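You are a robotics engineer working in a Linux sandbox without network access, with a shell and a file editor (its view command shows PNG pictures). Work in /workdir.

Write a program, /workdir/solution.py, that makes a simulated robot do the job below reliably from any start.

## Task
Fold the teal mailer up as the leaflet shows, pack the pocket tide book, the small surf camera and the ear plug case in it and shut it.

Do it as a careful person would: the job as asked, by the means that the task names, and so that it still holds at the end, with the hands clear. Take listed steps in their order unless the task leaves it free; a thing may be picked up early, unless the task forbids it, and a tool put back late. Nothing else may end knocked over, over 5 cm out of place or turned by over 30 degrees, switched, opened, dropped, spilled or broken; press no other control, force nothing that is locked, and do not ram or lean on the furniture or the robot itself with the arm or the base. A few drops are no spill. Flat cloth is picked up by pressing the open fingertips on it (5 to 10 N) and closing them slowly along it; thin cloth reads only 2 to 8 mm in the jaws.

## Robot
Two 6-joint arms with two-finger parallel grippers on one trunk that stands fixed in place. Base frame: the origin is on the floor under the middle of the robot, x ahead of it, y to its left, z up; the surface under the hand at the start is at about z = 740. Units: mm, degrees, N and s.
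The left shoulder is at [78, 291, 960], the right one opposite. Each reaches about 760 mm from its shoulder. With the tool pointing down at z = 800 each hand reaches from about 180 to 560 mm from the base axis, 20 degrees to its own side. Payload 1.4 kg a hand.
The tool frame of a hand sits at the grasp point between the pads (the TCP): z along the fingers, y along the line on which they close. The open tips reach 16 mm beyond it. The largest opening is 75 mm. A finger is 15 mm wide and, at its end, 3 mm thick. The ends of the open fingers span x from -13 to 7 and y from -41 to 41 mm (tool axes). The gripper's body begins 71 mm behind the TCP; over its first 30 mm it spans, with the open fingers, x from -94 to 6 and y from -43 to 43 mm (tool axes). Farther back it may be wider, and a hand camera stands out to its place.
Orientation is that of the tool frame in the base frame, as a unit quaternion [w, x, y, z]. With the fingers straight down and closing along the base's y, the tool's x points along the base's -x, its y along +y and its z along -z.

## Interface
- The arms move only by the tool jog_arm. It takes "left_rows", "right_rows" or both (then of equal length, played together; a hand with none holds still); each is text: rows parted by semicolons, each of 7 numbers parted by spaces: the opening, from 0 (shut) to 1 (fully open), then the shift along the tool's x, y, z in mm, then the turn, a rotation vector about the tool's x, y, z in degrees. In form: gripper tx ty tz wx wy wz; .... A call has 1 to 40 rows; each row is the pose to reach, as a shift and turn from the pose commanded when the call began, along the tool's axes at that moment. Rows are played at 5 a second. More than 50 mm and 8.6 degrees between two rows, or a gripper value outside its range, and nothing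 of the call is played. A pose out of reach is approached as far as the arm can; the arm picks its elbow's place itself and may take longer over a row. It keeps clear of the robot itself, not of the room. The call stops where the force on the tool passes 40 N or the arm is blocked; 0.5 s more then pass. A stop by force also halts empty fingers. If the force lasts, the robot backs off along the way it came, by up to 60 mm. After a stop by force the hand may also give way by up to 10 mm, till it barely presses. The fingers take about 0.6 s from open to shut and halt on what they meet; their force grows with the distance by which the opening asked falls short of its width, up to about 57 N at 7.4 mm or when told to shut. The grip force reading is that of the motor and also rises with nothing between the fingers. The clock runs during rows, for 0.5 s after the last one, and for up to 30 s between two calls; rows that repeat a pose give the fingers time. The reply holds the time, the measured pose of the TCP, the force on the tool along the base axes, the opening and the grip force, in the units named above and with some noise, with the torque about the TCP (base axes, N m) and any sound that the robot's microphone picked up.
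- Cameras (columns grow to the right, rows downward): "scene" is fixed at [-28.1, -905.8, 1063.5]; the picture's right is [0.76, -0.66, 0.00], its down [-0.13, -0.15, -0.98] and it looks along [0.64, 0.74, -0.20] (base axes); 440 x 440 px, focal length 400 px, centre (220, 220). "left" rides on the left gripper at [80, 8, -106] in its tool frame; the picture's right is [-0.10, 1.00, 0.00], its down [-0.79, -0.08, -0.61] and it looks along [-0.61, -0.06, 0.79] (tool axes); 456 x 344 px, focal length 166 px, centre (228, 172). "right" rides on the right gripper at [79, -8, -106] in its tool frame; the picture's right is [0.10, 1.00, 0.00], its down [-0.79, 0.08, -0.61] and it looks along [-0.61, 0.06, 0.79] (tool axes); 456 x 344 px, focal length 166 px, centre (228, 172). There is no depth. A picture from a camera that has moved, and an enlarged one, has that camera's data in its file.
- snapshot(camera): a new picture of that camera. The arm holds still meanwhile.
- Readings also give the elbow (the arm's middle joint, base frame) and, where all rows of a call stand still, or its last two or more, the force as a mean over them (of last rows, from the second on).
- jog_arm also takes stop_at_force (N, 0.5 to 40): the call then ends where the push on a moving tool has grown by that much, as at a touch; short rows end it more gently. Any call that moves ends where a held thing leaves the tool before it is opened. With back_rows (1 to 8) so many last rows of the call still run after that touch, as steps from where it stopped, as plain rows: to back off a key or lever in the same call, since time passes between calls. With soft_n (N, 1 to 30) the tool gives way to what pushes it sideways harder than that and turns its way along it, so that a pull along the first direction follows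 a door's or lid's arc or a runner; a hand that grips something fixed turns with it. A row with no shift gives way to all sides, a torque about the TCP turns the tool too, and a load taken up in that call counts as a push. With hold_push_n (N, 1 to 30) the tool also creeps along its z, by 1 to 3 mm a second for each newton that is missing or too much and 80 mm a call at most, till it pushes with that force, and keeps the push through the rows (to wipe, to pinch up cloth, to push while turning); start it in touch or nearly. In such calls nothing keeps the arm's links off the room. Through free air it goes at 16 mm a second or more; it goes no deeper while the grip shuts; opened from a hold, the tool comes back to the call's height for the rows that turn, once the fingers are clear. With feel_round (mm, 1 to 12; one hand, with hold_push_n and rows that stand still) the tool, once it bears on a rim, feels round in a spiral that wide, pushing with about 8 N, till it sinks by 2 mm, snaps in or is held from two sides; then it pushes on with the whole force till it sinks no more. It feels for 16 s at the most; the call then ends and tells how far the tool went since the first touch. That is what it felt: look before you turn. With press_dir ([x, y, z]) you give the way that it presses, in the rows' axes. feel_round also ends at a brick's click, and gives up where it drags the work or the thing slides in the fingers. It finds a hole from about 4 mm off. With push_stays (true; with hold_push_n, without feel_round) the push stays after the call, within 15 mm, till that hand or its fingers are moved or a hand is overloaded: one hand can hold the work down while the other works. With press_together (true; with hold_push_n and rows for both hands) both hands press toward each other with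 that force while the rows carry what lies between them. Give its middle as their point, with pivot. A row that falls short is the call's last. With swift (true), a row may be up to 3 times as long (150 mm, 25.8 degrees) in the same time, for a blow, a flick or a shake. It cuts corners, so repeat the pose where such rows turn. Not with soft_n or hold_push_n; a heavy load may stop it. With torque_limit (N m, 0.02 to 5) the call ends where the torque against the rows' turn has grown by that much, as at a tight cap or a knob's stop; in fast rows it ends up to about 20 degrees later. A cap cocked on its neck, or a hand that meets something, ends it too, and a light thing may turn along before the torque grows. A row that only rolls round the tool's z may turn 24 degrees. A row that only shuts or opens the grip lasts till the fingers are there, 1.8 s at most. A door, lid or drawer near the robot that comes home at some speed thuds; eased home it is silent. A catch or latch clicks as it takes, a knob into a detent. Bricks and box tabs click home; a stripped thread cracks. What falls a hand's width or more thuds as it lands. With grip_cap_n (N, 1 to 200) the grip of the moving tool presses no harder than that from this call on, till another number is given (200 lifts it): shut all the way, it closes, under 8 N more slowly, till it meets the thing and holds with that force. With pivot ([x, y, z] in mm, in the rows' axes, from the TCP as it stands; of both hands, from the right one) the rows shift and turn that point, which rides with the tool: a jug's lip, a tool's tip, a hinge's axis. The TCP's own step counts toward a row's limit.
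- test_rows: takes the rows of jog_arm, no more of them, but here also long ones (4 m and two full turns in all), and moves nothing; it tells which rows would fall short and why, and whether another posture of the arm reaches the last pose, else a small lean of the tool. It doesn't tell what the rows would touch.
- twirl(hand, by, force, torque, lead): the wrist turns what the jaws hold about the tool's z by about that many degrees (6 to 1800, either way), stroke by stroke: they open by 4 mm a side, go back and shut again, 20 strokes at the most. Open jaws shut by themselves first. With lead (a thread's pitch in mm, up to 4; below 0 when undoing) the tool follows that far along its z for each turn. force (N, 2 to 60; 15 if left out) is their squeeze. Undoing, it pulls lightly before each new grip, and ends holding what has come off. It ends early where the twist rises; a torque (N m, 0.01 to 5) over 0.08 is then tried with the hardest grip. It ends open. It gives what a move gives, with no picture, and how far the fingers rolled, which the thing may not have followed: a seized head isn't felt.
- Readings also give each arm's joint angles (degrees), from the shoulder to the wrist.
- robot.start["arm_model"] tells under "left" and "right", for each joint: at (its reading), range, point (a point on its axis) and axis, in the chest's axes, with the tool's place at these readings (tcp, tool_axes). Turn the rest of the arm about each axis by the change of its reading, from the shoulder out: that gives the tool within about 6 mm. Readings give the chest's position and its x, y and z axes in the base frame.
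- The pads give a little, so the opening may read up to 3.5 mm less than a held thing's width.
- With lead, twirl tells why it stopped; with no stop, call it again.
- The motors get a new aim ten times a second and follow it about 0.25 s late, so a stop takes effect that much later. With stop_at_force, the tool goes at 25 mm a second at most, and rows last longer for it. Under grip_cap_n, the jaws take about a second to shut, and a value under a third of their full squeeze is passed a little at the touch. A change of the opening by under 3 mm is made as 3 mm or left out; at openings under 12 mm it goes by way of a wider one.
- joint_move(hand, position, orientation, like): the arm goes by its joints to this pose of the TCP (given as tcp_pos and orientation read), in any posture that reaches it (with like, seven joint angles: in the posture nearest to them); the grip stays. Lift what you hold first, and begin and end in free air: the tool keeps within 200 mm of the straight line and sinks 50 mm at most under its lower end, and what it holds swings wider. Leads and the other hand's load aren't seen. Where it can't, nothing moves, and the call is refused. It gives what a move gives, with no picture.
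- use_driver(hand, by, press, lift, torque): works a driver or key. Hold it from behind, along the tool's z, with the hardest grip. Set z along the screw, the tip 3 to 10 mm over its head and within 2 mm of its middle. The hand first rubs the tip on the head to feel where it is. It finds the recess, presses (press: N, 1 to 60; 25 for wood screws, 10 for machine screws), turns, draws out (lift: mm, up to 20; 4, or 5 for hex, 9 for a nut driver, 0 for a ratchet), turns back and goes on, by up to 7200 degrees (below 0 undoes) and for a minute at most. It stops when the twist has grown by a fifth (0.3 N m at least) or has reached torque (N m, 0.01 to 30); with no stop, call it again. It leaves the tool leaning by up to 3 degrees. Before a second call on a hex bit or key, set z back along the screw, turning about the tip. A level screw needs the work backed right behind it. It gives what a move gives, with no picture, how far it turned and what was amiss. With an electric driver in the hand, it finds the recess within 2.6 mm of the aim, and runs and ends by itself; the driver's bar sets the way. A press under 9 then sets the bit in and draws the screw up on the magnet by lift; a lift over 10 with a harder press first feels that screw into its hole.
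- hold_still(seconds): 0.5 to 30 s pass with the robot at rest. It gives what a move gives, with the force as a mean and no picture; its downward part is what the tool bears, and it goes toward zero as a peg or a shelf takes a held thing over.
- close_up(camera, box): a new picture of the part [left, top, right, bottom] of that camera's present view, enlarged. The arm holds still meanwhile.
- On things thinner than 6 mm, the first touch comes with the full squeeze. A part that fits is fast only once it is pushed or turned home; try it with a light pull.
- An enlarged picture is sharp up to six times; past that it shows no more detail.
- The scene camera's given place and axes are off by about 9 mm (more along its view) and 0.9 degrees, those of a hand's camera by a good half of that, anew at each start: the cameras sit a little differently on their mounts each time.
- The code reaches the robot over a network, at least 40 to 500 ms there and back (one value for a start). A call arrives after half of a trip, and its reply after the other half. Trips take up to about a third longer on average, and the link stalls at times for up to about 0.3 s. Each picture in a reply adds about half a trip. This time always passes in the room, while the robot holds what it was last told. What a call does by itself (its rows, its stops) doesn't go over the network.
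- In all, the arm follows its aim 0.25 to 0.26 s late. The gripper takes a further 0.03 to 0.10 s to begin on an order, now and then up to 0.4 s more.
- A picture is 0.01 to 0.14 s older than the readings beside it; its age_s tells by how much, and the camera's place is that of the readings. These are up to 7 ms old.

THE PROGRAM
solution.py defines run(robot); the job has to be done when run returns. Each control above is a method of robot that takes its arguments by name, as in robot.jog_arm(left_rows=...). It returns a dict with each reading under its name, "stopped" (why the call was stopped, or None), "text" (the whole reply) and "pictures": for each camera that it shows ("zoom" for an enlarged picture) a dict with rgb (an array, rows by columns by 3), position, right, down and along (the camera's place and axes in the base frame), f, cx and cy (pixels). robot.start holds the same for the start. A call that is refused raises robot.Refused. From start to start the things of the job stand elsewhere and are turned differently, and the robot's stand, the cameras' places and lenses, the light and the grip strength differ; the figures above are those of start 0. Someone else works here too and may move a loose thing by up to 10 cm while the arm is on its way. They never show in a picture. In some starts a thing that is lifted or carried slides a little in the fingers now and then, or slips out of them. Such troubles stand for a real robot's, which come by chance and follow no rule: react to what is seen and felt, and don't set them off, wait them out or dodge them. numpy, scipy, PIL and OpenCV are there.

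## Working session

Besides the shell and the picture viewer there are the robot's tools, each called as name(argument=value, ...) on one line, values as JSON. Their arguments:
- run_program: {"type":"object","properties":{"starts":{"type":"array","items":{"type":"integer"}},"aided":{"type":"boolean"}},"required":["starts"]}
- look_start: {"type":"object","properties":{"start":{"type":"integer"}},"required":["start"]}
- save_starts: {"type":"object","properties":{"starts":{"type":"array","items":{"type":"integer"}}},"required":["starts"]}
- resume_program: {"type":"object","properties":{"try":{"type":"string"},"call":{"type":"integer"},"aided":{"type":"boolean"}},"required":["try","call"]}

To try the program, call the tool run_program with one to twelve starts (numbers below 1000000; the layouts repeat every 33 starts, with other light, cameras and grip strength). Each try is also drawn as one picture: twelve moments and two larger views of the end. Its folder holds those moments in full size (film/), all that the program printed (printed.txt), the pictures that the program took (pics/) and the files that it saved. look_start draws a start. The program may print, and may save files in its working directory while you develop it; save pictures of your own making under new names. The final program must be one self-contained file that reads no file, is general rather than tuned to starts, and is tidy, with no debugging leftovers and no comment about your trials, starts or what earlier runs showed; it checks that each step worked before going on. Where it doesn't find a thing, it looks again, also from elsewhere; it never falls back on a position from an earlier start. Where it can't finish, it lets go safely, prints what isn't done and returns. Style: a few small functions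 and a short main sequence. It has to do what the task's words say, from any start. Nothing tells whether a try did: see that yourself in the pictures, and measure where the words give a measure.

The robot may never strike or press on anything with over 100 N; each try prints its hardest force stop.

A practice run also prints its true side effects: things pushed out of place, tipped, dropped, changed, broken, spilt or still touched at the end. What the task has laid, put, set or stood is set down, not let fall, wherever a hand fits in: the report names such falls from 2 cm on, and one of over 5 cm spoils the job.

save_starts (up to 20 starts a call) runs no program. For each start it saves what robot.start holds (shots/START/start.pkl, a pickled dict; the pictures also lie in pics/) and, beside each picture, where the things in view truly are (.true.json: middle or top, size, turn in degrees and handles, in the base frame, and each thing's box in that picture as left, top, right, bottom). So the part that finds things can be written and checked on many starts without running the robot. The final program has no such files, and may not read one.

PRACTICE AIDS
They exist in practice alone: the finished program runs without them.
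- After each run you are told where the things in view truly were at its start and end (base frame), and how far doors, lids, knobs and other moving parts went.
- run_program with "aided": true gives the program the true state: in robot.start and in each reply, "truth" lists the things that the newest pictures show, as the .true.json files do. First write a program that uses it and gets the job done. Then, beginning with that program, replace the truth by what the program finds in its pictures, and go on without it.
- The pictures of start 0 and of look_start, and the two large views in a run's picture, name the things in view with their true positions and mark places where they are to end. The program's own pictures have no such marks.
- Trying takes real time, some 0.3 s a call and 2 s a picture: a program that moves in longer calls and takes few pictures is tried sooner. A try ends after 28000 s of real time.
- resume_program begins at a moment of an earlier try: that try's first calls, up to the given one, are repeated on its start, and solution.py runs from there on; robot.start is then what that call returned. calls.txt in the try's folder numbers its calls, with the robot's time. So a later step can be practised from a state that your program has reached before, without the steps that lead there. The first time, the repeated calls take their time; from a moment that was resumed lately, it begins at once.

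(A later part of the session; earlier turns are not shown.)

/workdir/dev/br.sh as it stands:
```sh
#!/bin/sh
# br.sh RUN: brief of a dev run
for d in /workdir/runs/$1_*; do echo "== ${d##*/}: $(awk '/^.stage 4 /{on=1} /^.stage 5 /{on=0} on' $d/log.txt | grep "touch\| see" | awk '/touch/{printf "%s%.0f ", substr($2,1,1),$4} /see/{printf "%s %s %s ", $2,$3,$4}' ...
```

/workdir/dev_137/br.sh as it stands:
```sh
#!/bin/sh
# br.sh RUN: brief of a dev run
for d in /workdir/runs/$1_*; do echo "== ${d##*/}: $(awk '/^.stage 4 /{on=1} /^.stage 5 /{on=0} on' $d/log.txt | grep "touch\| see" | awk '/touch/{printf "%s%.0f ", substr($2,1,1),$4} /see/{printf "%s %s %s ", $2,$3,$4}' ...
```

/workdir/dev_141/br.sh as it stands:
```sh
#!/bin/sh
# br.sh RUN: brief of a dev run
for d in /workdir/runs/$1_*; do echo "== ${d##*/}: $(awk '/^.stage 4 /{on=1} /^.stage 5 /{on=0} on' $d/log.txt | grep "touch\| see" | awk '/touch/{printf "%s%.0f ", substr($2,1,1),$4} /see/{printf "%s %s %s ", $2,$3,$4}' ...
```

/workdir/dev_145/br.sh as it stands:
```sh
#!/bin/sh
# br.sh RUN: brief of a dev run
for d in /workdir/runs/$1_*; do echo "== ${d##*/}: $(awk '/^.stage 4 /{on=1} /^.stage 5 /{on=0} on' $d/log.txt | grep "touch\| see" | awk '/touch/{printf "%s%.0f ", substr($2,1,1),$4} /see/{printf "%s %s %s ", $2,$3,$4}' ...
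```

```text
truly, at the end (base frame, mm): teal mailer middle [428.0, 128.0, 741.0], turned -84.0 degrees; teal mailer inside top [432.0, 128.0, 743.0], turned -84.0 degrees; small surf camera middle [402.0, 154.0, 755.0], turned 97.0 degrees; teal mailer left wall top middle [418.0, 215.0, 805.0], turned to 89.4 degrees (shut 90.0, open 0.0); teal mailer left front ear middle [388.0, 212.0, 772.0], turned to 89.5 degrees (shut 90.0, open 0.0); teal mailer left outer wall middle [418.0, 218.0, 773.0], turned to 89.6 degrees (shut 90.0, open 0.0); teal mailer left inner wall middle [418.0, 211.0, 774.0], turned to 90.0 degrees (shut 90.0, open 0.0); teal mailer left back ear middle [447.0, 218.0, 771.0], turned to 89.5 degrees (shut 90.0, open 0.0); teal mailer front wall middle [373.0, 122.0, 773.0], turned to 89.3 degrees (shut 90.0, open 0.0); teal mailer tuck flap middle [376.0, 122.0, 772.0], turned to 88.2 degrees (shut 90.0, open 0.0); teal mailer lid middle [428.0, 128.0, 802.0], turned to 91.4 degrees (shut 90.0, open 0.0); leaflet middle [624.0, -259.0, 873.0], turned -109.0 degrees; teal mailer back wall middle [481.0, 134.0, 773.0], turned to 91.1 degrees (shut 90.0, open 0.0); teal mailer right wall top middle [437.0, 41.0, 805.0], turned to 83.8 degrees (shut 90.0, open 0.0); teal mailer right lid wing middle [437.0, 49.0, 779.0], turned to 89.1 degrees (shut 90.0, open 0.0); teal mailer right front ear middle [407.0, 38.0, 772.0], turned to 89.6 degrees (shut 90.0, open 0.0)
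truly, parts that move: teal mailer left front ear turns from 90 (shut) to 0 (open) degrees: -0 at the start, -5.9 to 155 on the way, 89.5 at the end; teal mailer left wall top turns from 90 (shut) to 0 (open) degrees: 0 at the start, 0 to 98.7 on the way, 89.4 at the end; teal mailer left inner wall turns from 90 (shut) to 0 (open) degrees: 0 at the start, -0.1 to 109.5 on the way, 90 at the end; teal mailer left outer wall turns from 90 (shut) to 0 (open) degrees: -0 at the start, -0 to 90.4 on the way, 89.6 at the end; teal mailer right lid wing turns from 90 (shut) to 0 (open) degrees: 0 at the start, -0.7 to 150.2 on the way, 89.1 at the end; teal mailer front wall turns from 90 (shut) to 0 (open) degrees: 0 at the start, 0 to 137.9 on the way, 89.3 at the end; teal mailer right back ear turns from 90 (shut) to 0 (open) degrees: 0 at the start, -50.4 to 161.3 on the way, 90 at the end; teal mailer left back ear turns from 90 (shut) to 0 (open) degrees: 0 at the start, -50.4 to 159.6 on the way, 89.5 at the end
The mailer is folded, packed and shut.

start 622: the program ran to its end; ended at 1441 s after 828 calls; force stops 0; side effects: none; picture: runs/152_start622/film.png
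truly, at the start (base frame, mm): teal mailer middle [271.0, 6.0, 741.0], turned -79.0 degrees; pocket tide book middle [408.0, 387.0, 748.0], turned 61.0 degrees; teal mailer inside top [275.0, 7.0, 743.0], turned -79.0 degrees; small surf camera middle [339.0, -356.0, 752.0], turned 13.0 degrees; ear plug case middle [426.0, 255.0, 749.0], turned -28.0 degrees; teal mailer right outer wall middle [294.0, -114.0, 741.0], turned to -0.0 degrees (shut 90.0, open 0.0); teal mailer right wall top middle [300.0, -148.0, 741.0], turned to 0.0 degrees (shut 90.0, open 0.0); teal mailer right back ear middle [374.0, -87.0, 741.0], turned to 0.0 degrees (shut 90.0, open 0.0); teal mailer right inner wall middle [307.0, -182.0, 741.0], turned to 0.0 degrees (shut 90.0, open 0.0); teal mailer left back ear middle [333.0, 131.0, 741.0], turned to 0.0 degrees (shut 90.0, open 0.0); teal mailer left inner wall middle [235.0, 194.0, 741.0], turned to 0.0 degrees (shut 90.0, open 0.0); teal mailer right front ear middle [209.0, -119.0, 741.0], turned to -0.0 degrees (shut 90.0, open 0.0); teal mailer left wall top middle [241.0, 161.0, 741.0], turned to 0.0 degrees (shut 90.0, open 0.0); teal mailer back wall middle [355.0, 22.0, 741.0], turned to -0.0 degrees (shut 90.0, open 0.0); teal mailer left lid wing middle [418.0, 139.0, 741.0], turned to 0.0 degrees (shut 90.0, open 0.0); teal mailer right lid wing middle [457.0, -63.0, 741.0], turned to 0.0 degrees (shut 90.0, open 0.0)
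truly, at the end (base frame, mm): teal mailer middle [459.0, 107.0, 741.0], turned -91.0 degrees; teal mailer inside top [463.0, 107.0, 743.0], turned -91.0 degrees; small surf camera middle [437.0, 131.0, 755.0], turned 89.0 degrees; teal mailer left wall top middle [460.0, 195.0, 804.0], turned to 91.0 degrees (shut 90.0, open 0.0); teal mailer left front ear middle [430.0, 195.0, 772.0], turned to 89.5 degrees (shut 90.0, open 0.0); teal mailer left outer wall middle [460.0, 198.0, 773.0], turned to 89.6 degrees (shut 90.0, open 0.0); teal mailer left inner wall middle [460.0, 191.0, 773.0], turned to 88.3 degrees (shut 90.0, open 0.0); teal mailer left lid wing middle [461.0, 185.0, 779.0], turned to 94.6 degrees (shut 90.0, open 0.0); teal mailer left back ear middle [490.0, 194.0, 771.0], turned to 89.5 degrees (shut 90.0, open 0.0); teal mailer front wall middle [404.0, 108.0, 773.0], turned to 89.3 degrees (shut 90.0, open 0.0); teal mailer tuck flap middle [407.0, 108.0, 772.0], turned to 88.3 degrees (shut 90.0, open 0.0); teal mailer lid middle [459.0, 107.0, 802.0], turned to 91.3 degrees (shut 90.0, open 0.0); teal mailer back wall middle [512.0, 106.0, 773.0], turned to 91.1 degrees (shut 90.0, open 0.0); leaflet middle [678.0, -479.0, 873.0], turned -85.0 degrees; teal mailer right wall top middle [457.0, 19.0, 805.0], turned to 89.3 degrees (shut 90.0, open 0.0); teal mailer right front ear middle [426.0, 20.0, 772.0], turned to 89.7 degrees (shut 90.0, open 0.0)
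truly, parts that move: teal mailer right outer wall turns from 90 (shut) to 0 (open) degrees: -0 at the start, -0 to 90.6 on the way, 89.6 at the end; teal mailer right wall top turns from 90 (shut) to 0 (open) degrees: 0 at the start, 0 to 98.6 on the way, 89.3 at the end; teal mailer right back ear turns from 90 (shut) to 0 (open) degrees: 0 at the start, -50.3 to 164.1 on the way, 90 at the end; teal mailer right inner wall turns from 90 (shut) to 0 (open) degrees: 0 at the start, -0.1 to 111.7 on the way, 90 at the end; teal mailer left back ear turns from 90 (shut) to 0 (open) degrees: 0 at the start, -50.3 to 156.1 on the way, 89.5 at the end; teal mailer left inner wall turns from 90 (shut) to 0 (open) degrees: 0 at the start, 0 to 106.6 on the way, 88.3 at the end; teal mailer right front ear turns from 90 (shut) to 0 (open) degrees: -0 at the start, -11.2 to 156.6 on the way, 89.7 at the end; teal mailer left wall top turns from 90 (shut) to 0 (open) degrees: 0 at the start, -0.1 to 99.3 on the way, 91 at the end
The mailer is folded, packed and shut.

start 611: the program ran to its end; ended at 1565 s after 905 calls; force stops 0; side effects: none; picture: runs/152_start611/film.png
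truly, at the start (base frame, mm): teal mailer middle [481.0, 127.0, 741.0], turned 56.0 degrees; pocket tide book middle [412.0, 414.0, 748.0], turned 90.0 degrees; teal mailer inside top [477.0, 130.0, 743.0], turned 56.0 degrees; small surf camera middle [314.0, -170.0, 752.0], turned -21.0 degrees; ear plug case middle [472.0, 564.0, 749.0], turned 165.0 degrees; teal mailer left inner wall middle [374.0, -32.0, 741.0], turned to 0.0 degrees (shut 90.0, open 0.0); teal mailer left wall top middle [393.0, -3.0, 741.0], turned to 0.0 degrees (shut 90.0, open 0.0); teal mailer left back ear middle [349.0, 82.0, 741.0], turned to 0.0 degrees (shut 90.0, open 0.0); teal mailer left outer wall middle [413.0, 26.0, 741.0], turned to -0.0 degrees (shut 90.0, open 0.0); teal mailer left lid wing middle [282.0, 136.0, 741.0], turned to 0.0 degrees (shut 90.0, open 0.0); teal mailer left front ear middle [489.0, -12.0, 741.0], turned to -0.0 degrees (shut 90.0, open 0.0); teal mailer back wall middle [409.0, 175.0, 741.0], turned to -0.0 degrees (shut 90.0, open 0.0); teal mailer lid middle [340.0, 222.0, 741.0], turned to -0.0 degrees (shut 90.0, open 0.0); teal mailer tuck flap middle [273.0, 266.0, 741.0], turned to -0.0 degrees (shut 90.0, open 0.0); teal mailer front wall middle [551.0, 80.0, 741.0], turned to 0.0 degrees (shut 90.0, open 0.0); teal mailer right back ear middle [472.0, 267.0, 741.0], turned to 0.0 degrees (shut 90.0, open 0.0)
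truly, at the end (base frame, mm): teal mailer middle [457.0, 118.0, 741.0], turned -91.0 degrees; pocket tide book middle [465.0, 75.0, 751.0], turned 2.0 degrees; teal mailer inside top [461.0, 118.0, 743.0], turned -91.0 degrees; ear plug case middle [480.0, 147.0, 752.0], turned 132.0 degrees; teal mailer left wall top middle [459.0, 206.0, 805.0], turned to 89.5 degrees (shut 90.0, open 0.0); teal mailer left outer wall middle [459.0, 209.0, 773.0], turned to 89.6 degrees (shut 90.0, open 0.0); teal mailer left inner wall middle [459.0, 202.0, 774.0], turned to 89.8 degrees (shut 90.0, open 0.0); teal mailer left lid wing middle [460.0, 196.0, 779.0], turned to 94.6 degrees (shut 90.0, open 0.0); teal mailer front wall middle [403.0, 119.0, 773.0], turned to 89.2 degrees (shut 90.0, open 0.0); teal mailer tuck flap middle [406.0, 119.0, 772.0], turned to 88.3 degrees (shut 90.0, open 0.0); teal mailer lid middle [458.0, 118.0, 802.0], turned to 91.3 degrees (shut 90.0, open 0.0); teal mailer back wall middle [511.0, 117.0, 773.0], turned to 91.2 degrees (shut 90.0, open 0.0); leaflet middle [697.0, -345.0, 873.0], turned -87.0 degrees; teal mailer right wall top middle [456.0, 31.0, 805.0], turned to 87.0 degrees (shut 90.0, open 0.0); teal mailer right lid wing middle [457.0, 40.0, 779.0], turned to 92.9 degrees (shut 90.0, open 0.0); teal mailer right inner wall middle [456.0, 34.0, 774.0], turned to 92.3 degrees (shut 90.0, open 0.0)
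truly, parts that move: teal mailer left inner wall turns from 90 (shut) to 0 (open) degrees: 0 at the start, 0 to 98.7 on the way, 89.8 at the end; teal mailer left wall top turns from 90 (shut) to 0 (open) degrees: 0 at the start, -0.1 to 98.3 on the way, 89.5 at the end; teal mailer left back ear turns from 90 (shut) to 0 (open) degrees: 0 at the start, -44 to 151.3 on the way, 89.5 at the end; teal mailer left outer wall turns from 90 (shut) to 0 (open) degrees: -0 at the start, -0 to 90.4 on the way, 89.6 at the end; teal mailer left lid wing turns from 90 (shut) to 0 (open) degrees: 0 at the start, 0 to 161 on the way, 94.6 at the end; teal mailer left front ear turns from 90 (shut) to 0 (open) degrees: -0 at the start, -8.6 to 159.5 on the way, 89.5 at the end; teal mailer back wall turns from 90 (shut) to 0 (open) degrees: -0 at the start, -0 to 150.9 on the way, 91.2 at the end; teal mailer lid turns from 90 (shut) to 0 (open) degrees: -0 at the start, -7.6 to 91.4 on the way, 91.3 at the end
The mailer is folded, packed and shut.

start 597: the program ran to its end; ended at 1634 s after 919 calls; force stops 1, the hardest at 40 N; side effects: none; picture: runs/152_start597/film.png
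truly, at the start (base frame, mm): teal mailer middle [395.0, 125.0, 741.0], turned -108.0 degrees; pocket tide book middle [588.0, 416.0, 748.0], turned 66.0 degrees; teal mailer inside top [399.0, 124.0, 743.0], turned -108.0 degrees; small surf camera middle [556.0, -96.0, 752.0], turned 126.0 degrees; ear plug case middle [589.0, 275.0, 749.0], turned -17.0 degrees; teal mailer left front ear middle [348.0, 257.0, 741.0], turned to -0.0 degrees (shut 90.0, open 0.0); teal mailer right front ear middle [281.0, 45.0, 741.0], turned to -0.0 degrees (shut 90.0, open 0.0); teal mailer right inner wall middle [337.0, -57.0, 741.0], turned to 0.0 degrees (shut 90.0, open 0.0); teal mailer right wall top middle [347.0, -25.0, 741.0], turned to 0.0 degrees (shut 90.0, open 0.0); teal mailer right outer wall middle [358.0, 9.0, 741.0], turned to -0.0 degrees (shut 90.0, open 0.0); teal mailer left outer wall middle [432.0, 242.0, 741.0], turned to -0.0 degrees (shut 90.0, open 0.0); teal mailer left wall top middle [442.0, 275.0, 741.0], turned to 0.0 degrees (shut 90.0, open 0.0); teal mailer left inner wall middle [453.0, 308.0, 741.0], turned to 0.0 degrees (shut 90.0, open 0.0); teal mailer front wall middle [314.0, 151.0, 741.0], turned to 0.0 degrees (shut 90.0, open 0.0); teal mailer right back ear middle [441.0, -6.0, 741.0], turned to 0.0 degrees (shut 90.0, open 0.0); teal mailer left back ear middle [509.0, 206.0, 741.0], turned to 0.0 degrees (shut 90.0, open 0.0)
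truly, at the end (base frame, mm): teal mailer middle [437.0, 113.0, 741.0], turned -89.0 degrees; teal mailer inside top [441.0, 113.0, 743.0], turned -89.0 degrees; small surf camera middle [414.0, 142.0, 755.0], turned 91.0 degrees; teal mailer left wall top middle [436.0, 201.0, 805.0], turned to 88.8 degrees (shut 90.0, open 0.0); teal mailer left front ear middle [405.0, 201.0, 772.0], turned to 89.5 degrees (shut 90.0, open 0.0); teal mailer left outer wall middle [436.0, 204.0, 773.0], turned to 89.6 degrees (shut 90.0, open 0.0); teal mailer left inner wall middle [436.0, 197.0, 774.0], turned to 90.6 degrees (shut 90.0, open 0.0); teal mailer left lid wing middle [437.0, 192.0, 779.0], turned to 92.4 degrees (shut 90.0, open 0.0); teal mailer left back ear middle [465.0, 201.0, 771.0], turned to 89.5 degrees (shut 90.0, open 0.0); teal mailer front wall middle [382.0, 113.0, 773.0], turned to 89.3 degrees (shut 90.0, open 0.0); teal mailer tuck flap middle [385.0, 113.0, 772.0], turned to 88.2 degrees (shut 90.0, open 0.0); teal mailer lid middle [437.0, 113.0, 802.0], turned to 91.4 degrees (shut 90.0, open 0.0); teal mailer back wall middle [490.0, 114.0, 773.0], turned to 91.1 degrees (shut 90.0, open 0.0); teal mailer right wall top middle [438.0, 26.0, 805.0], turned to 89.2 degrees (shut 90.0, open 0.0); teal mailer right front ear middle [407.0, 25.0, 772.0], turned to 89.5 degrees (shut 90.0, open 0.0); teal mailer right lid wing middle [439.0, 33.0, 779.0], turned to 89.2 degrees (shut 90.0, open 0.0)
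truly, parts that move: teal mailer left front ear turns from 90 (shut) to 0 (open) degrees: -0 at the start, -11.3 to 153.2 on the way, 89.5 at the end; teal mailer right front ear turns from 90 (shut) to 0 (open) degrees: -0 at the start, -11.3 to 157.3 on the way, 89.5 at the end; teal mailer right inner wall turns from 90 (shut) to 0 (open) degrees: 0 at the start, 0 to 111.9 on the way, 90.1 at the end; teal mailer right wall top turns from 90 (shut) to 0 (open) degrees: 0 at the start, -0.2 to 94.3 on the way, 89.2 at the end; teal mailer right outer wall turns from 90 (shut) to 0 (open) degrees: -0 at the start, -0 to 90.5 on the way, 89.6 at the end; teal mailer left outer wall turns from 90 (shut) to 0 (open) degrees: -0 at the start, -0 to 90.4 on the way, 89.6 at the end; teal mailer left wall top turns from 90 (shut) to 0 (open) degrees: 0 at the start, 0 to 98.5 on the way, 88.8 at the end; teal mailer left inner wall turns from 90 (shut) to 0 (open) degrees: 0 at the start, 0 to 108.6 on the way, 90.6 at the end
The mailer is folded, packed and shut.

start 594: the program ran to its end; ended at 1833 s after 922 calls; force stops 0; side effects: none; picture: runs/152_start594/film.png
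truly, at the start (base frame, mm): teal mailer middle [510.0, -36.0, 741.0], turned 142.0 degrees; pocket tide book middle [487.0, 432.0, 748.0], turned -22.0 degrees; teal mailer inside top [507.0, -39.0, 743.0], turned 142.0 degrees; small surf camera middle [601.0, -335.0, 752.0], turned -12.0 degrees; ear plug case middle [439.0, 225.0, 749.0], turned 54.0 degrees; teal mailer right lid wing middle [324.0, -106.0, 741.0], turned to 0.0 degrees (shut 90.0, open 0.0); teal mailer lid middle [405.0, -170.0, 741.0], turned to -0.0 degrees (shut 90.0, open 0.0); teal mailer tuck flap middle [356.0, -233.0, 741.0], turned to -0.0 degrees (shut 90.0, open 0.0); teal mailer right back ear middle [370.0, -34.0, 741.0], turned to 0.0 degrees (shut 90.0, open 0.0); teal mailer back wall middle [457.0, -104.0, 741.0], turned to -0.0 degrees (shut 90.0, open 0.0); teal mailer left lid wing middle [486.0, -233.0, 741.0], turned to 0.0 degrees (shut 90.0, open 0.0); teal mailer right outer wall middle [413.0, 39.0, 741.0], turned to -0.0 degrees (shut 90.0, open 0.0); teal mailer right wall top middle [386.0, 61.0, 741.0], turned to -0.0 degrees (shut 90.0, open 0.0); teal mailer right inner wall middle [359.0, 82.0, 741.0], turned to 0.0 degrees (shut 90.0, open 0.0); teal mailer left back ear middle [546.0, -171.0, 741.0], turned to 0.0 degrees (shut 90.0, open 0.0); teal mailer right front ear middle [474.0, 99.0, 741.0], turned to -0.0 degrees (shut 90.0, open 0.0)
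truly, at the end (base frame, mm): teal mailer middle [449.0, 101.0, 741.0], turned -94.0 degrees; teal mailer inside top [453.0, 100.0, 743.0], turned -94.0 degrees; small surf camera middle [430.0, 127.0, 755.0], turned 86.0 degrees; teal mailer left wall top middle [455.0, 188.0, 805.0], turned to 89.4 degrees (shut 90.0, open 0.0); teal mailer left front ear middle [425.0, 190.0, 772.0], turned to 89.5 degrees (shut 90.0, open 0.0); teal mailer left outer wall middle [455.0, 191.0, 773.0], turned to 89.6 degrees (shut 90.0, open 0.0); teal mailer left inner wall middle [455.0, 184.0, 774.0], turned to 90.0 degrees (shut 90.0, open 0.0); teal mailer left back ear middle [485.0, 186.0, 771.0], turned to 89.5 degrees (shut 90.0, open 0.0); teal mailer front wall middle [395.0, 105.0, 773.0], turned to 89.3 degrees (shut 90.0, open 0.0); teal mailer lid middle [449.0, 101.0, 802.0], turned to 91.4 degrees (shut 90.0, open 0.0); teal mailer back wall middle [502.0, 97.0, 773.0], turned to 91.1 degrees (shut 90.0, open 0.0); teal mailer right wall top middle [443.0, 13.0, 805.0], turned to 84.4 degrees (shut 90.0, open 0.0); teal mailer right front ear middle [412.0, 15.0, 772.0], turned to 89.5 degrees (shut 90.0, open 0.0); teal mailer right lid wing middle [444.0, 21.0, 779.0], turned to 89.3 degrees (shut 90.0, open 0.0); teal mailer right inner wall middle [443.0, 17.0, 774.0], turned to 95.1 degrees (shut 90.0, open 0.0)
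truly, parts that move: teal mailer right lid wing turns from 90 (shut) to 0 (open) degrees: 0 at the start, 0 to 150.7 on the way, 89.3 at the end; teal mailer lid turns from 90 (shut) to 0 (open) degrees: -0 at the start, -5.1 to 91.4 on the way, 91.4 at the end; teal mailer tuck flap turns from 90 (shut) to 0 (open) degrees: -0 at the start, -2.1 to 143.2 on the way, 88.2 at the end; teal mailer right back ear turns from 90 (shut) to 0 (open) degrees: 0 at the start, -31.6 to 150.6 on the way, 89.5 at the end; teal mailer back wall turns from 90 (shut) to 0 (open) degrees: -0 at the start, -0 to 147.9 on the way, 91.1 at the end; teal mailer left lid wing turns from 90 (shut) to 0 (open) degrees: 0 at the start, 0 to 158.9 on the way, 93.7 at the end; teal mailer right outer wall turns from 90 (shut) to 0 (open) degrees: -0 at the start, -0 to 90.4 on the way, 89.6 at the end; teal mailer right wall top turns from 90 (shut) to 0 (open) degrees: -0 at the start, -0.3 to 98.4 on the way, 84.4 at the end
The mailer is folded, packed and shut.

start 602: the program ran to its end; ended at 1613 s after 928 calls; force stops 0; side effects: none; picture: runs/152_start602/film.png
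truly, at the start (base frame, mm): teal mailer middle [474.0, 177.0, 741.0], turned -142.0 degrees; pocket tide book middle [391.0, 387.0, 748.0], turned 94.0 degrees; teal mailer inside top [476.0, 174.0, 743.0], turned -142.0 degrees; small surf camera middle [417.0, -70.0, 752.0], turned 123.0 degrees; ear plug case middle [591.0, 426.0, 749.0], turned -5.0 degrees; teal mailer right inner wall middle [323.0, 59.0, 741.0], turned to -0.0 degrees (shut 90.0, open 0.0); teal mailer right wall top middle [350.0, 80.0, 741.0], turned to -0.0 degrees (shut 90.0, open 0.0); teal mailer front wall middle [421.0, 244.0, 741.0], turned to 0.0 degrees (shut 90.0, open 0.0); teal mailer right front ear middle [334.0, 174.0, 741.0], turned to -0.0 degrees (shut 90.0, open 0.0); teal mailer right outer wall middle [377.0, 101.0, 741.0], turned to -0.0 degrees (shut 90.0, open 0.0); teal mailer right back ear middle [438.0, 42.0, 741.0], turned to 0.0 degrees (shut 90.0, open 0.0); teal mailer left front ear middle [509.0, 312.0, 741.0], turned to -0.0 degrees (shut 90.0, open 0.0); teal mailer right lid wing middle [498.0, -20.0, 741.0], turned to 0.0 degrees (shut 90.0, open 0.0); teal mailer left outer wall middle [570.0, 253.0, 741.0], turned to -0.0 degrees (shut 90.0, open 0.0); teal mailer left wall top middle [597.0, 274.0, 741.0], turned to 0.0 degrees (shut 90.0, open 0.0); teal mailer back wall middle [527.0, 110.0, 741.0], turned to -0.0 degrees (shut 90.0, open 0.0)
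truly, at the end (base frame, mm): teal mailer middle [447.0, 83.0, 741.0], turned -95.0 degrees; teal mailer inside top [451.0, 83.0, 743.0], turned -95.0 degrees; small surf camera middle [427.0, 108.0, 755.0], turned 86.0 degrees; teal mailer left wall top middle [454.0, 170.0, 805.0], turned to 86.6 degrees (shut 90.0, open 0.0); teal mailer left front ear middle [424.0, 173.0, 772.0], turned to 89.5 degrees (shut 90.0, open 0.0); teal mailer left outer wall middle [454.0, 174.0, 773.0], turned to 89.6 degrees (shut 90.0, open 0.0); teal mailer left inner wall middle [454.0, 166.0, 774.0], turned to 92.7 degrees (shut 90.0, open 0.0); teal mailer left back ear middle [484.0, 168.0, 771.0], turned to 89.5 degrees (shut 90.0, open 0.0); teal mailer front wall middle [393.0, 87.0, 773.0], turned to 89.4 degrees (shut 90.0, open 0.0); teal mailer tuck flap middle [396.0, 87.0, 772.0], turned to 88.1 degrees (shut 90.0, open 0.0); teal mailer lid middle [447.0, 83.0, 802.0], turned to 91.5 degrees (shut 90.0, open 0.0); teal mailer back wall middle [500.0, 78.0, 773.0], turned to 91.0 degrees (shut 90.0, open 0.0); teal mailer right wall top middle [439.0, -5.0, 805.0], turned to 88.3 degrees (shut 90.0, open 0.0); teal mailer right front ear middle [409.0, -2.0, 772.0], turned to 89.5 degrees (shut 90.0, open 0.0); teal mailer right lid wing middle [441.0, 5.0, 779.0], turned to 92.8 degrees (shut 90.0, open 0.0)
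truly, parts that move: teal mailer right inner wall turns from 90 (shut) to 0 (open) degrees: -0 at the start, -0 to 110.2 on the way, 91 at the end; teal mailer right wall top turns from 90 (shut) to 0 (open) degrees: -0 at the start, -0 to 97 on the way, 88.3 at the end; teal mailer front wall turns from 90 (shut) to 0 (open) degrees: 0 at the start, 0 to 140.6 on the way, 89.4 at the end; teal mailer right front ear turns from 90 (shut) to 0 (open) degrees: -0 at the start, -8.6 to 157.3 on the way, 89.5 at the end; teal mailer right outer wall turns from 90 (shut) to 0 (open) degrees: -0 at the start, -0 to 90.4 on the way, 89.6 at the end; teal mailer right back ear turns from 90 (shut) to 0 (open) degrees: 0 at the start, -29.5 to 151.5 on the way, 89.5 at the end; teal mailer left front ear turns from 90 (shut) to 0 (open) degrees: -0 at the start, -8.6 to 155.8 on the way, 89.5 at the end; teal mailer right lid wing turns from 90 (shut) to 0 (open) degrees: 0 at the start, 0 to 157.2 on the way, 92.8 at the end
The mailer is folded, packed and shut.

start 595: the program ran to its end; ended at 1663 s after 888 calls; force stops 0; side effects: none; picture: runs/152_start595/film.png
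truly, at the start (base frame, mm): teal mailer middle [453.0, 200.0, 741.0], turned -178.0 degrees; pocket tide book middle [563.0, 454.0, 748.0], turned 177.0 degrees; teal mailer inside top [453.0, 196.0, 743.0], turned -178.0 degrees; small surf camera middle [338.0, -148.0, 752.0], turned -45.0 degrees; ear plug case middle [305.0, 400.0, 749.0], turned 51.0 degrees; teal mailer right lid wing middle [357.0, 27.0, 741.0], turned to 0.0 degrees (shut 90.0, open 0.0); teal mailer right front ear middle [339.0, 280.0, 741.0], turned to -0.0 degrees (shut 90.0, open 0.0); teal mailer right back ear middle [345.0, 112.0, 741.0], turned to 0.0 degrees (shut 90.0, open 0.0); teal mailer front wall middle [450.0, 286.0, 741.0], turned to 0.0 degrees (shut 90.0, open 0.0); teal mailer right inner wall middle [262.0, 193.0, 741.0], turned to 0.0 degrees (shut 90.0, open 0.0); teal mailer right wall top middle [296.0, 195.0, 741.0], turned to 0.0 degrees (shut 90.0, open 0.0); teal mailer right outer wall middle [331.0, 196.0, 741.0], turned to -0.0 degrees (shut 90.0, open 0.0); teal mailer lid middle [459.0, 31.0, 741.0], turned to -0.0 degrees (shut 90.0, open 0.0); teal mailer back wall middle [456.0, 115.0, 741.0], turned to -0.0 degrees (shut 90.0, open 0.0); teal mailer tuck flap middle [462.0, -49.0, 741.0], turned to -0.0 degrees (shut 90.0, open 0.0); teal mailer left front ear middle [561.0, 289.0, 741.0], turned to -0.0 degrees (shut 90.0, open 0.0)
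truly, at the end (base frame, mm): teal mailer middle [464.0, 93.0, 741.0], turned -95.0 degrees; teal mailer inside top [468.0, 93.0, 743.0], turned -95.0 degrees; small surf camera middle [449.0, 122.0, 755.0], turned -99.0 degrees; teal mailer left wall top middle [472.0, 181.0, 805.0], turned to 89.7 degrees (shut 90.0, open 0.0); teal mailer left front ear middle [441.0, 183.0, 772.0], turned to 89.5 degrees (shut 90.0, open 0.0); teal mailer left outer wall middle [472.0, 184.0, 773.0], turned to 89.6 degrees (shut 90.0, open 0.0); teal mailer left inner wall middle [471.0, 177.0, 774.0], turned to 89.6 degrees (shut 90.0, open 0.0); teal mailer left lid wing middle [472.0, 170.0, 779.0], turned to 95.8 degrees (shut 90.0, open 0.0); teal mailer left back ear middle [501.0, 178.0, 771.0], turned to 89.5 degrees (shut 90.0, open 0.0); teal mailer front wall middle [410.0, 98.0, 773.0], turned to 89.3 degrees (shut 90.0, open 0.0); teal mailer tuck flap middle [413.0, 98.0, 772.0], turned to 88.2 degrees (shut 90.0, open 0.0); teal mailer lid middle [464.0, 93.0, 802.0], turned to 91.4 degrees (shut 90.0, open 0.0); teal mailer back wall middle [517.0, 89.0, 773.0], turned to 91.1 degrees (shut 90.0, open 0.0); teal mailer right wall top middle [456.0, 6.0, 805.0], turned to 89.3 degrees (shut 90.0, open 0.0); teal mailer right front ear middle [426.0, 9.0, 772.0], turned to 89.5 degrees (shut 90.0, open 0.0); teal mailer right lid wing middle [458.0, 16.0, 779.0], turned to 95.8 degrees (shut 90.0, open 0.0)
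truly, parts that move: teal mailer right lid wing turns from 90 (shut) to 0 (open) degrees: 0 at the start, -0.3 to 162.9 on the way, 95.8 at the end; teal mailer right front ear turns from 90 (shut) to 0 (open) degrees: -0 at the start, -13.8 to 154 on the way, 89.5 at the end; teal mailer right back ear turns from 90 (shut) to 0 (open) degrees: 0 at the start, -34.3 to 156 on the way, 89.5 at the end; teal mailer front wall turns from 90 (shut) to 0 (open) degrees: 0 at the start, 0 to 143 on the way, 89.3 at the end; teal mailer right inner wall turns from 90 (shut) to 0 (open) degrees: 0 at the start, 0 to 111.8 on the way, 90.1 at the end; teal mailer right wall top turns from 90 (shut) to 0 (open) degrees: 0 at the start, 0 to 98.6 on the way, 89.3 at the end; teal mailer right outer wall turns from 90 (shut) to 0 (open) degrees: -0 at the start, -0 to 90.5 on the way, 89.6 at the end; teal mailer lid turns from 90 (shut) to 0 (open) degrees: -0 at the start, -5.7 to 91.4 on the way, 91.4 at the end
The mailer is folded, packed and shut.
```

```bash
cd /workdir/dev; sh br.sh 152 2>&1 | tail -60
```

```text
== 152_start594: 
AGAIN raising the front wall
AGAIN packing the camera
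 [  4.5 -41.9  11. ] -2.0 0 [26.8 34.  12. ] 31.0 0 [-20.9  26.3  15. ] 87.0 0 
== 152_start595: 
 [  6.5 -39.6  11. ] 175.0 0 [26.  35.4 12. ] -56.0 0 [-18.6  29.5  15. ] -98.0 0 
== 152_start597: 
TROUBLE facing stopped in row 5 (left hand): the force on the tool passed its limit at 40 N (the readings are 
AGAIN folding the right ears
 [  5. -39.  11.] 2.0 0 [21. 29. 12.] -46.0 0 [-23.  28.  15.] 90.0 0 
== 152_start598: 
 [  8.6 -41.3  11. ] -176.0 0 [24.9 25.1 12. ] -123.0 0 [-18.2  24.6  15. ] 91.0 0 
== 152_start602: 
TROUBLE set_aside the case was not between the jaws
AGAIN setting the case aside
 [  4.6 -40.8  11. ] -3.0 0 [24.5 29.3 12. ] -160.0 0 [-21.2  24.2  15. ] 85.0 0 
== 152_start607: 
AGAIN folding the left ears
 [  7.8 -40.6  11. ] 176.0 0 [23.2 26.7 12. ] -48.0 0 [-19.8  25.7  15. ] 85.0 0 
== 152_start610: 
AGAIN raising the front wall
AGAIN folding the lid's right wing
 [  5.8 -43.7  11. ] 178.0 0 [21.6 28.  12. ] -65.0 0 [-21.9  21.2  15. ] -96.0 0 
== 152_start611: 
TROUBLE facing the camera was not between the jaws
AGAIN packing the camera
AGAIN packing the camera
 [  8.7 -42.9  11. ] 2.0 0 [23.5 28.4 12. ] 132.0 0 [-23.4  23.6  15. ] 90.0 0 
== 152_start612: 
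TROUBLE set_aside the camera was not between the jaws
AGAIN setting the camera aside
 [  5.9 -41.7  11. ] 176.0 0 [25.1 27.8 12. ] 136.0 0 [-22.7  23.5  15. ] -94.0 0 
== 152_start616: 
 [  1.  -46.1  11. ] -2.0 0 [25.3 32.3 12. ] 20.0 0 [-21.9  21.2  15. ] -97.0 0 
== 152_start622: 
AGAIN raising the front wall
 [  6.2 -41.7  11. ] 0.0 0 [21.7 26.2 12. ] -59.0 0 [-21.3  23.9  15. ] 87.0 0 
== 152_start623: 
 [  1.  -38.1  11. ] 5.0 0 [26.7 32.6 12. ] -4.0 0 [-22.6  27.2  15. ] 94.0 0 
```

```bash
cd /workdir; cp -r dev dev_152; cd dev; python3 fin.py; cd ..; diff solution.py final_152.py && echo same; wc solution.py
```

```text
undefined []
unused ['_', '__getitem__', '__init__', 'run']
1847 lines, longest 129
same
 1846 11675 86978 solution.py
```

run_program(starts=[649,640,657,658,628,629,632,633,634,636,638,642])

```text
start 649: the program ran to its end; ended at 1830 s after 925 calls; force stops 0; side effects: none; picture: runs/153_start649/film.png
truly, at the start (base frame, mm): teal mailer middle [420.0, 56.0, 741.0], turned -75.0 degrees; pocket tide book middle [670.0, 356.0, 748.0], turned 61.0 degrees; teal mailer inside top [424.0, 57.0, 743.0], turned -75.0 degrees; small surf camera middle [629.0, -203.0, 752.0], turned -35.0 degrees; ear plug case middle [448.0, 497.0, 749.0], turned 91.0 degrees; teal mailer front wall middle [338.0, 34.0, 741.0], turned to -0.0 degrees (shut 90.0, open 0.0); teal mailer right front ear middle [367.0, -73.0, 741.0], turned to -0.0 degrees (shut 90.0, open 0.0); teal mailer right outer wall middle [451.0, -63.0, 741.0], turned to -0.0 degrees (shut 90.0, open 0.0); teal mailer left front ear middle [310.0, 142.0, 741.0], turned to -0.0 degrees (shut 90.0, open 0.0); teal mailer left inner wall middle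 [371.0, 241.0, 741.0], turned to 0.0 degrees (shut 90.0, open 0.0); teal mailer right wall top middle [460.0, -96.0, 741.0], turned to 0.0 degrees (shut 90.0, open 0.0); teal mailer left wall top middle [380.0, 208.0, 741.0], turned to 0.0 degrees (shut 90.0, open 0.0); teal mailer right inner wall middle [469.0, -129.0, 741.0], turned to 0.0 degrees (shut 90.0, open 0.0); teal mailer left outer wall middle [389.0, 174.0, 741.0], turned to -0.0 degrees (shut 90.0, open 0.0); teal mailer right back ear middle [530.0, -30.0, 741.0], turned to 0.0 degrees (shut 90.0, open 0.0); teal mailer back wall middle [503.0, 78.0, 741.0], turned to -0.0 degrees (shut 90.0, open 0.0)
truly, at the end (base frame, mm): teal mailer middle [468.0, 113.0, 741.0], turned -93.0 degrees; pocket tide book middle [469.0, 68.0, 751.0], turned 2.0 degrees; teal mailer inside top [472.0, 113.0, 743.0], turned -93.0 degrees; ear plug case middle [493.0, 138.0, 752.0], turned 23.0 degrees; teal mailer left wall top middle [472.0, 200.0, 805.0], turned to 87.2 degrees (shut 90.0, open 0.0); teal mailer left outer wall middle [473.0, 204.0, 773.0], turned to 89.6 degrees (shut 90.0, open 0.0); teal mailer left inner wall middle [472.0, 197.0, 774.0], turned to 92.1 degrees (shut 90.0, open 0.0); teal mailer left lid wing middle [473.0, 188.0, 779.0], turned to 100.1 degrees (shut 90.0, open 0.0); teal mailer front wall middle [414.0, 115.0, 773.0], turned to 89.2 degrees (shut 90.0, open 0.0); teal mailer tuck flap middle [417.0, 115.0, 772.0], turned to 88.4 degrees (shut 90.0, open 0.0); teal mailer lid middle [468.0, 113.0, 802.0], turned to 91.2 degrees (shut 90.0, open 0.0); teal mailer back wall middle [521.0, 110.0, 773.0], turned to 91.1 degrees (shut 90.0, open 0.0); teal mailer right wall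 top middle [464.0, 25.0, 805.0], turned to 89.2 degrees (shut 90.0, open 0.0); teal mailer right lid wing middle [466.0, 35.0, 779.0], turned to 94.6 degrees (shut 90.0, open 0.0); teal mailer right inner wall middle [464.0, 29.0, 774.0], turned to 90.2 degrees (shut 90.0, open 0.0)
truly, parts that move: teal mailer front wall turns from 90 (shut) to 0 (open) degrees: -0 at the start, -0 to 141 on the way, 89.2 at the end; teal mailer right front ear turns from 90 (shut) to 0 (open) degrees: -0 at the start, -9.4 to 151 on the way, 89.5 at the end; teal mailer right outer wall turns from 90 (shut) to 0 (open) degrees: -0 at the start, -0 to 90.4 on the way, 89.6 at the end; teal mailer left front ear turns from 90 (shut) to 0 (open) degrees: -0 at the start, -9.4 to 153.8 on the way, 89.5 at the end; teal mailer left inner wall turns from 90 (shut) to 0 (open) degrees: 0 at the start, -0.1 to 109.6 on the way, 92.1 at the end; teal mailer right wall top turns from 90 (shut) to 0 (open) degrees: 0 at the start, 0 to 98 on the way, 89.2 at the end; teal mailer left wall top turns from 90 (shut) to 0 (open) degrees: 0 at the start, -0.1 to 98.4 on the way, 87.2 at the end; teal mailer right inner wall turns from 90 (shut) to 0 (open) degrees: 0 at the start, 0 to 110.6 on the way, 90.2 at the end
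Trouble: the camera was not between the jaws
Step not achieved at attempt 1: packing the camera
The mailer is folded, packed and shut.

start 640: the program ran to its end; ended at 1493 s after 905 calls; force stops 0; side effects: none; picture: runs/153_start640/film.png
truly, at the start (base frame, mm): teal mailer middle [433.0, -20.0, 741.0], turned -111.0 degrees; pocket tide book middle [356.0, 221.0, 748.0], turned -168.0 degrees; teal mailer inside top [437.0, -22.0, 743.0], turned -111.0 degrees; small surf camera middle [539.0, -280.0, 752.0], turned 14.0 degrees; ear plug case middle [655.0, 131.0, 749.0], turned 66.0 degrees; teal mailer left front ear middle [394.0, 114.0, 741.0], turned to -0.0 degrees (shut 90.0, open 0.0); teal mailer right front ear middle [315.0, -94.0, 741.0], turned to -0.0 degrees (shut 90.0, open 0.0); teal mailer right wall top middle [378.0, -167.0, 741.0], turned to 0.0 degrees (shut 90.0, open 0.0); teal mailer right outer wall middle [390.0, -135.0, 741.0], turned to -0.0 degrees (shut 90.0, open 0.0); teal mailer left wall top middle [489.0, 127.0, 741.0], turned to 0.0 degrees (shut 90.0, open 0.0); teal mailer right inner wall middle [365.0, -199.0, 741.0], turned to 0.0 degrees (shut 90.0, open 0.0); teal mailer left outer wall middle [477.0, 94.0, 741.0], turned to -0.0 degrees (shut 90.0, open 0.0); teal mailer left inner wall middle [501.0, 159.0, 741.0], turned to 0.0 degrees (shut 90.0, open 0.0); teal mailer front wall middle [354.0, 10.0, 741.0], turned to 0.0 degrees (shut 90.0, open 0.0); teal mailer right back ear middle [473.0, -154.0, 741.0], turned to 0.0 degrees (shut 90.0, open 0.0); teal mailer left back ear middle [551.0, 54.0, 741.0], turned to 0.0 degrees (shut 90.0, open 0.0)
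truly, at the end (base frame, mm): teal mailer middle [456.0, 98.0, 741.0], turned -95.0 degrees; teal mailer inside top [460.0, 98.0, 743.0], turned -95.0 degrees; small surf camera middle [437.0, 124.0, 755.0], turned 86.0 degrees; teal mailer left wall top middle [464.0, 185.0, 805.0], turned to 88.6 degrees (shut 90.0, open 0.0); teal mailer left front ear middle [433.0, 188.0, 772.0], turned to 89.5 degrees (shut 90.0, open 0.0); teal mailer left outer wall middle [464.0, 189.0, 773.0], turned to 89.6 degrees (shut 90.0, open 0.0); teal mailer left lid wing middle [464.0, 177.0, 779.0], turned to 91.2 degrees (shut 90.0, open 0.0); teal mailer left inner wall middle [463.0, 182.0, 774.0], turned to 90.7 degrees (shut 90.0, open 0.0); teal mailer left back ear middle [493.0, 183.0, 771.0], turned to 89.5 degrees (shut 90.0, open 0.0); teal mailer front wall middle [401.0, 103.0, 773.0], turned to 89.3 degrees (shut 90.0, open 0.0); teal mailer tuck flap middle [404.0, 103.0, 772.0], turned to 88.2 degrees (shut 90.0, open 0.0); teal mailer lid middle [456.0, 98.0, 802.0], turned to 91.4 degrees (shut 90.0, open 0.0); teal mailer back wall middle [509.0, 93.0, 773.0], turned to 91.1 degrees (shut 90.0, open 0.0); teal mailer right wall top middle [448.0, 11.0, 805.0], turned to 88.7 degrees (shut 90.0, open 0.0); teal mailer right front ear middle [417.0, 14.0, 772.0], turned to 89.5 degrees (shut 90.0, open 0.0); teal mailer right lid wing middle [450.0, 20.0, 779.0], turned to 93.1 degrees (shut 90.0, open 0.0)
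truly, parts that move: teal mailer left front ear turns from 90 (shut) to 0 (open) degrees: -0 at the start, -11.2 to 153.7 on the way, 89.5 at the end; teal mailer right front ear turns from 90 (shut) to 0 (open) degrees: -0 at the start, -11.2 to 152 on the way, 89.5 at the end; teal mailer right wall top turns from 90 (shut) to 0 (open) degrees: 0 at the start, 0 to 98.8 on the way, 88.7 at the end; teal mailer right outer wall turns from 90 (shut) to 0 (open) degrees: -0 at the start, -0 to 90.4 on the way, 89.6 at the end; teal mailer left wall top turns from 90 (shut) to 0 (open) degrees: 0 at the start, -0.1 to 98.7 on the way, 88.6 at the end; teal mailer right inner wall turns from 90 (shut) to 0 (open) degrees: 0 at the start, 0 to 110.1 on the way, 90.7 at the end; teal mailer left outer wall turns from 90 (shut) to 0 (open) degrees: -0 at the start, -0 to 90.4 on the way, 89.6 at the end; teal mailer left inner wall turns from 90 (shut) to 0 (open) degrees: 0 at the start, -0.1 to 109 on the way, 90.7 at the end
Trouble: the camera was not between the jaws
Step not achieved at attempt 1: setting the camera aside
The mailer is folded, packed and shut.

start 657: the program ran to its end; ended at 1451 s after 865 calls; force stops 0; side effects: none; picture: runs/153_start657/film.png
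truly, at the start (base frame, mm): teal mailer middle [483.0, 96.0, 741.0], turned 152.0 degrees; pocket tide book middle [563.0, 404.0, 748.0], turned -107.0 degrees; teal mailer inside top [481.0, 93.0, 743.0], turned 152.0 degrees; small surf camera middle [270.0, -205.0, 752.0], turned 107.0 degrees; ear plug case middle [572.0, 274.0, 749.0], turned -31.0 degrees; teal mailer right lid wing middle [313.0, -6.0, 741.0], turned to 0.0 degrees (shut 90.0, open 0.0); teal mailer tuck flap middle [366.0, -124.0, 741.0], turned to -0.0 degrees (shut 90.0, open 0.0); teal mailer lid middle [404.0, -54.0, 741.0], turned to -0.0 degrees (shut 90.0, open 0.0); teal mailer right back ear middle [345.0, 74.0, 741.0], turned to 0.0 degrees (shut 90.0, open 0.0); teal mailer back wall middle [443.0, 21.0, 741.0], turned to -0.0 degrees (shut 90.0, open 0.0); teal mailer left lid wing middle [495.0, -102.0, 741.0], turned to 0.0 degrees (shut 90.0, open 0.0); teal mailer right outer wall middle [375.0, 154.0, 741.0], turned to -0.0 degrees (shut 90.0, open 0.0); teal mailer right wall top middle [344.0, 170.0, 741.0], turned to 0.0 degrees (shut 90.0, open 0.0); teal mailer right inner wall middle [314.0, 186.0, 741.0], turned to 0.0 degrees (shut 90.0, open 0.0); teal mailer left back ear middle [542.0, -30.0, 741.0], turned to 0.0 degrees (shut 90.0, open 0.0); teal mailer right front ear middle [424.0, 223.0, 741.0], turned to -0.0 degrees (shut 90.0, open 0.0)
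truly, at the end (base frame, mm): teal mailer middle [460.0, 104.0, 741.0], turned -94.0 degrees; teal mailer inside top [464.0, 104.0, 743.0], turned -94.0 degrees; small surf camera middle [445.0, 128.0, 755.0], turned 86.0 degrees; teal mailer left wall top middle [466.0, 191.0, 805.0], turned to 87.3 degrees (shut 90.0, open 0.0); teal mailer left front ear middle [436.0, 193.0, 772.0], turned to 89.5 degrees (shut 90.0, open 0.0); teal mailer left outer wall middle [466.0, 195.0, 773.0], turned to 89.6 degrees (shut 90.0, open 0.0); teal mailer left inner wall middle [466.0, 188.0, 774.0], turned to 92.0 degrees (shut 90.0, open 0.0); teal mailer left back ear middle [496.0, 189.0, 771.0], turned to 89.5 degrees (shut 90.0, open 0.0); teal mailer front wall middle [406.0, 108.0, 773.0], turned to 89.3 degrees (shut 90.0, open 0.0); teal mailer tuck flap middle [409.0, 108.0, 772.0], turned to 88.3 degrees (shut 90.0, open 0.0); teal mailer lid middle [460.0, 104.0, 802.0], turned to 91.3 degrees (shut 90.0, open 0.0); teal mailer back wall middle [513.0, 100.0, 773.0], turned to 91.1 degrees (shut 90.0, open 0.0); teal mailer right wall top middle [454.0, 16.0, 805.0], turned to 88.6 degrees (shut 90.0, open 0.0); teal mailer right front ear middle [423.0, 19.0, 772.0], turned to 89.5 degrees (shut 90.0, open 0.0); teal mailer right lid wing middle [455.0, 25.0, 779.0], turned to 92.2 degrees (shut 90.0, open 0.0)
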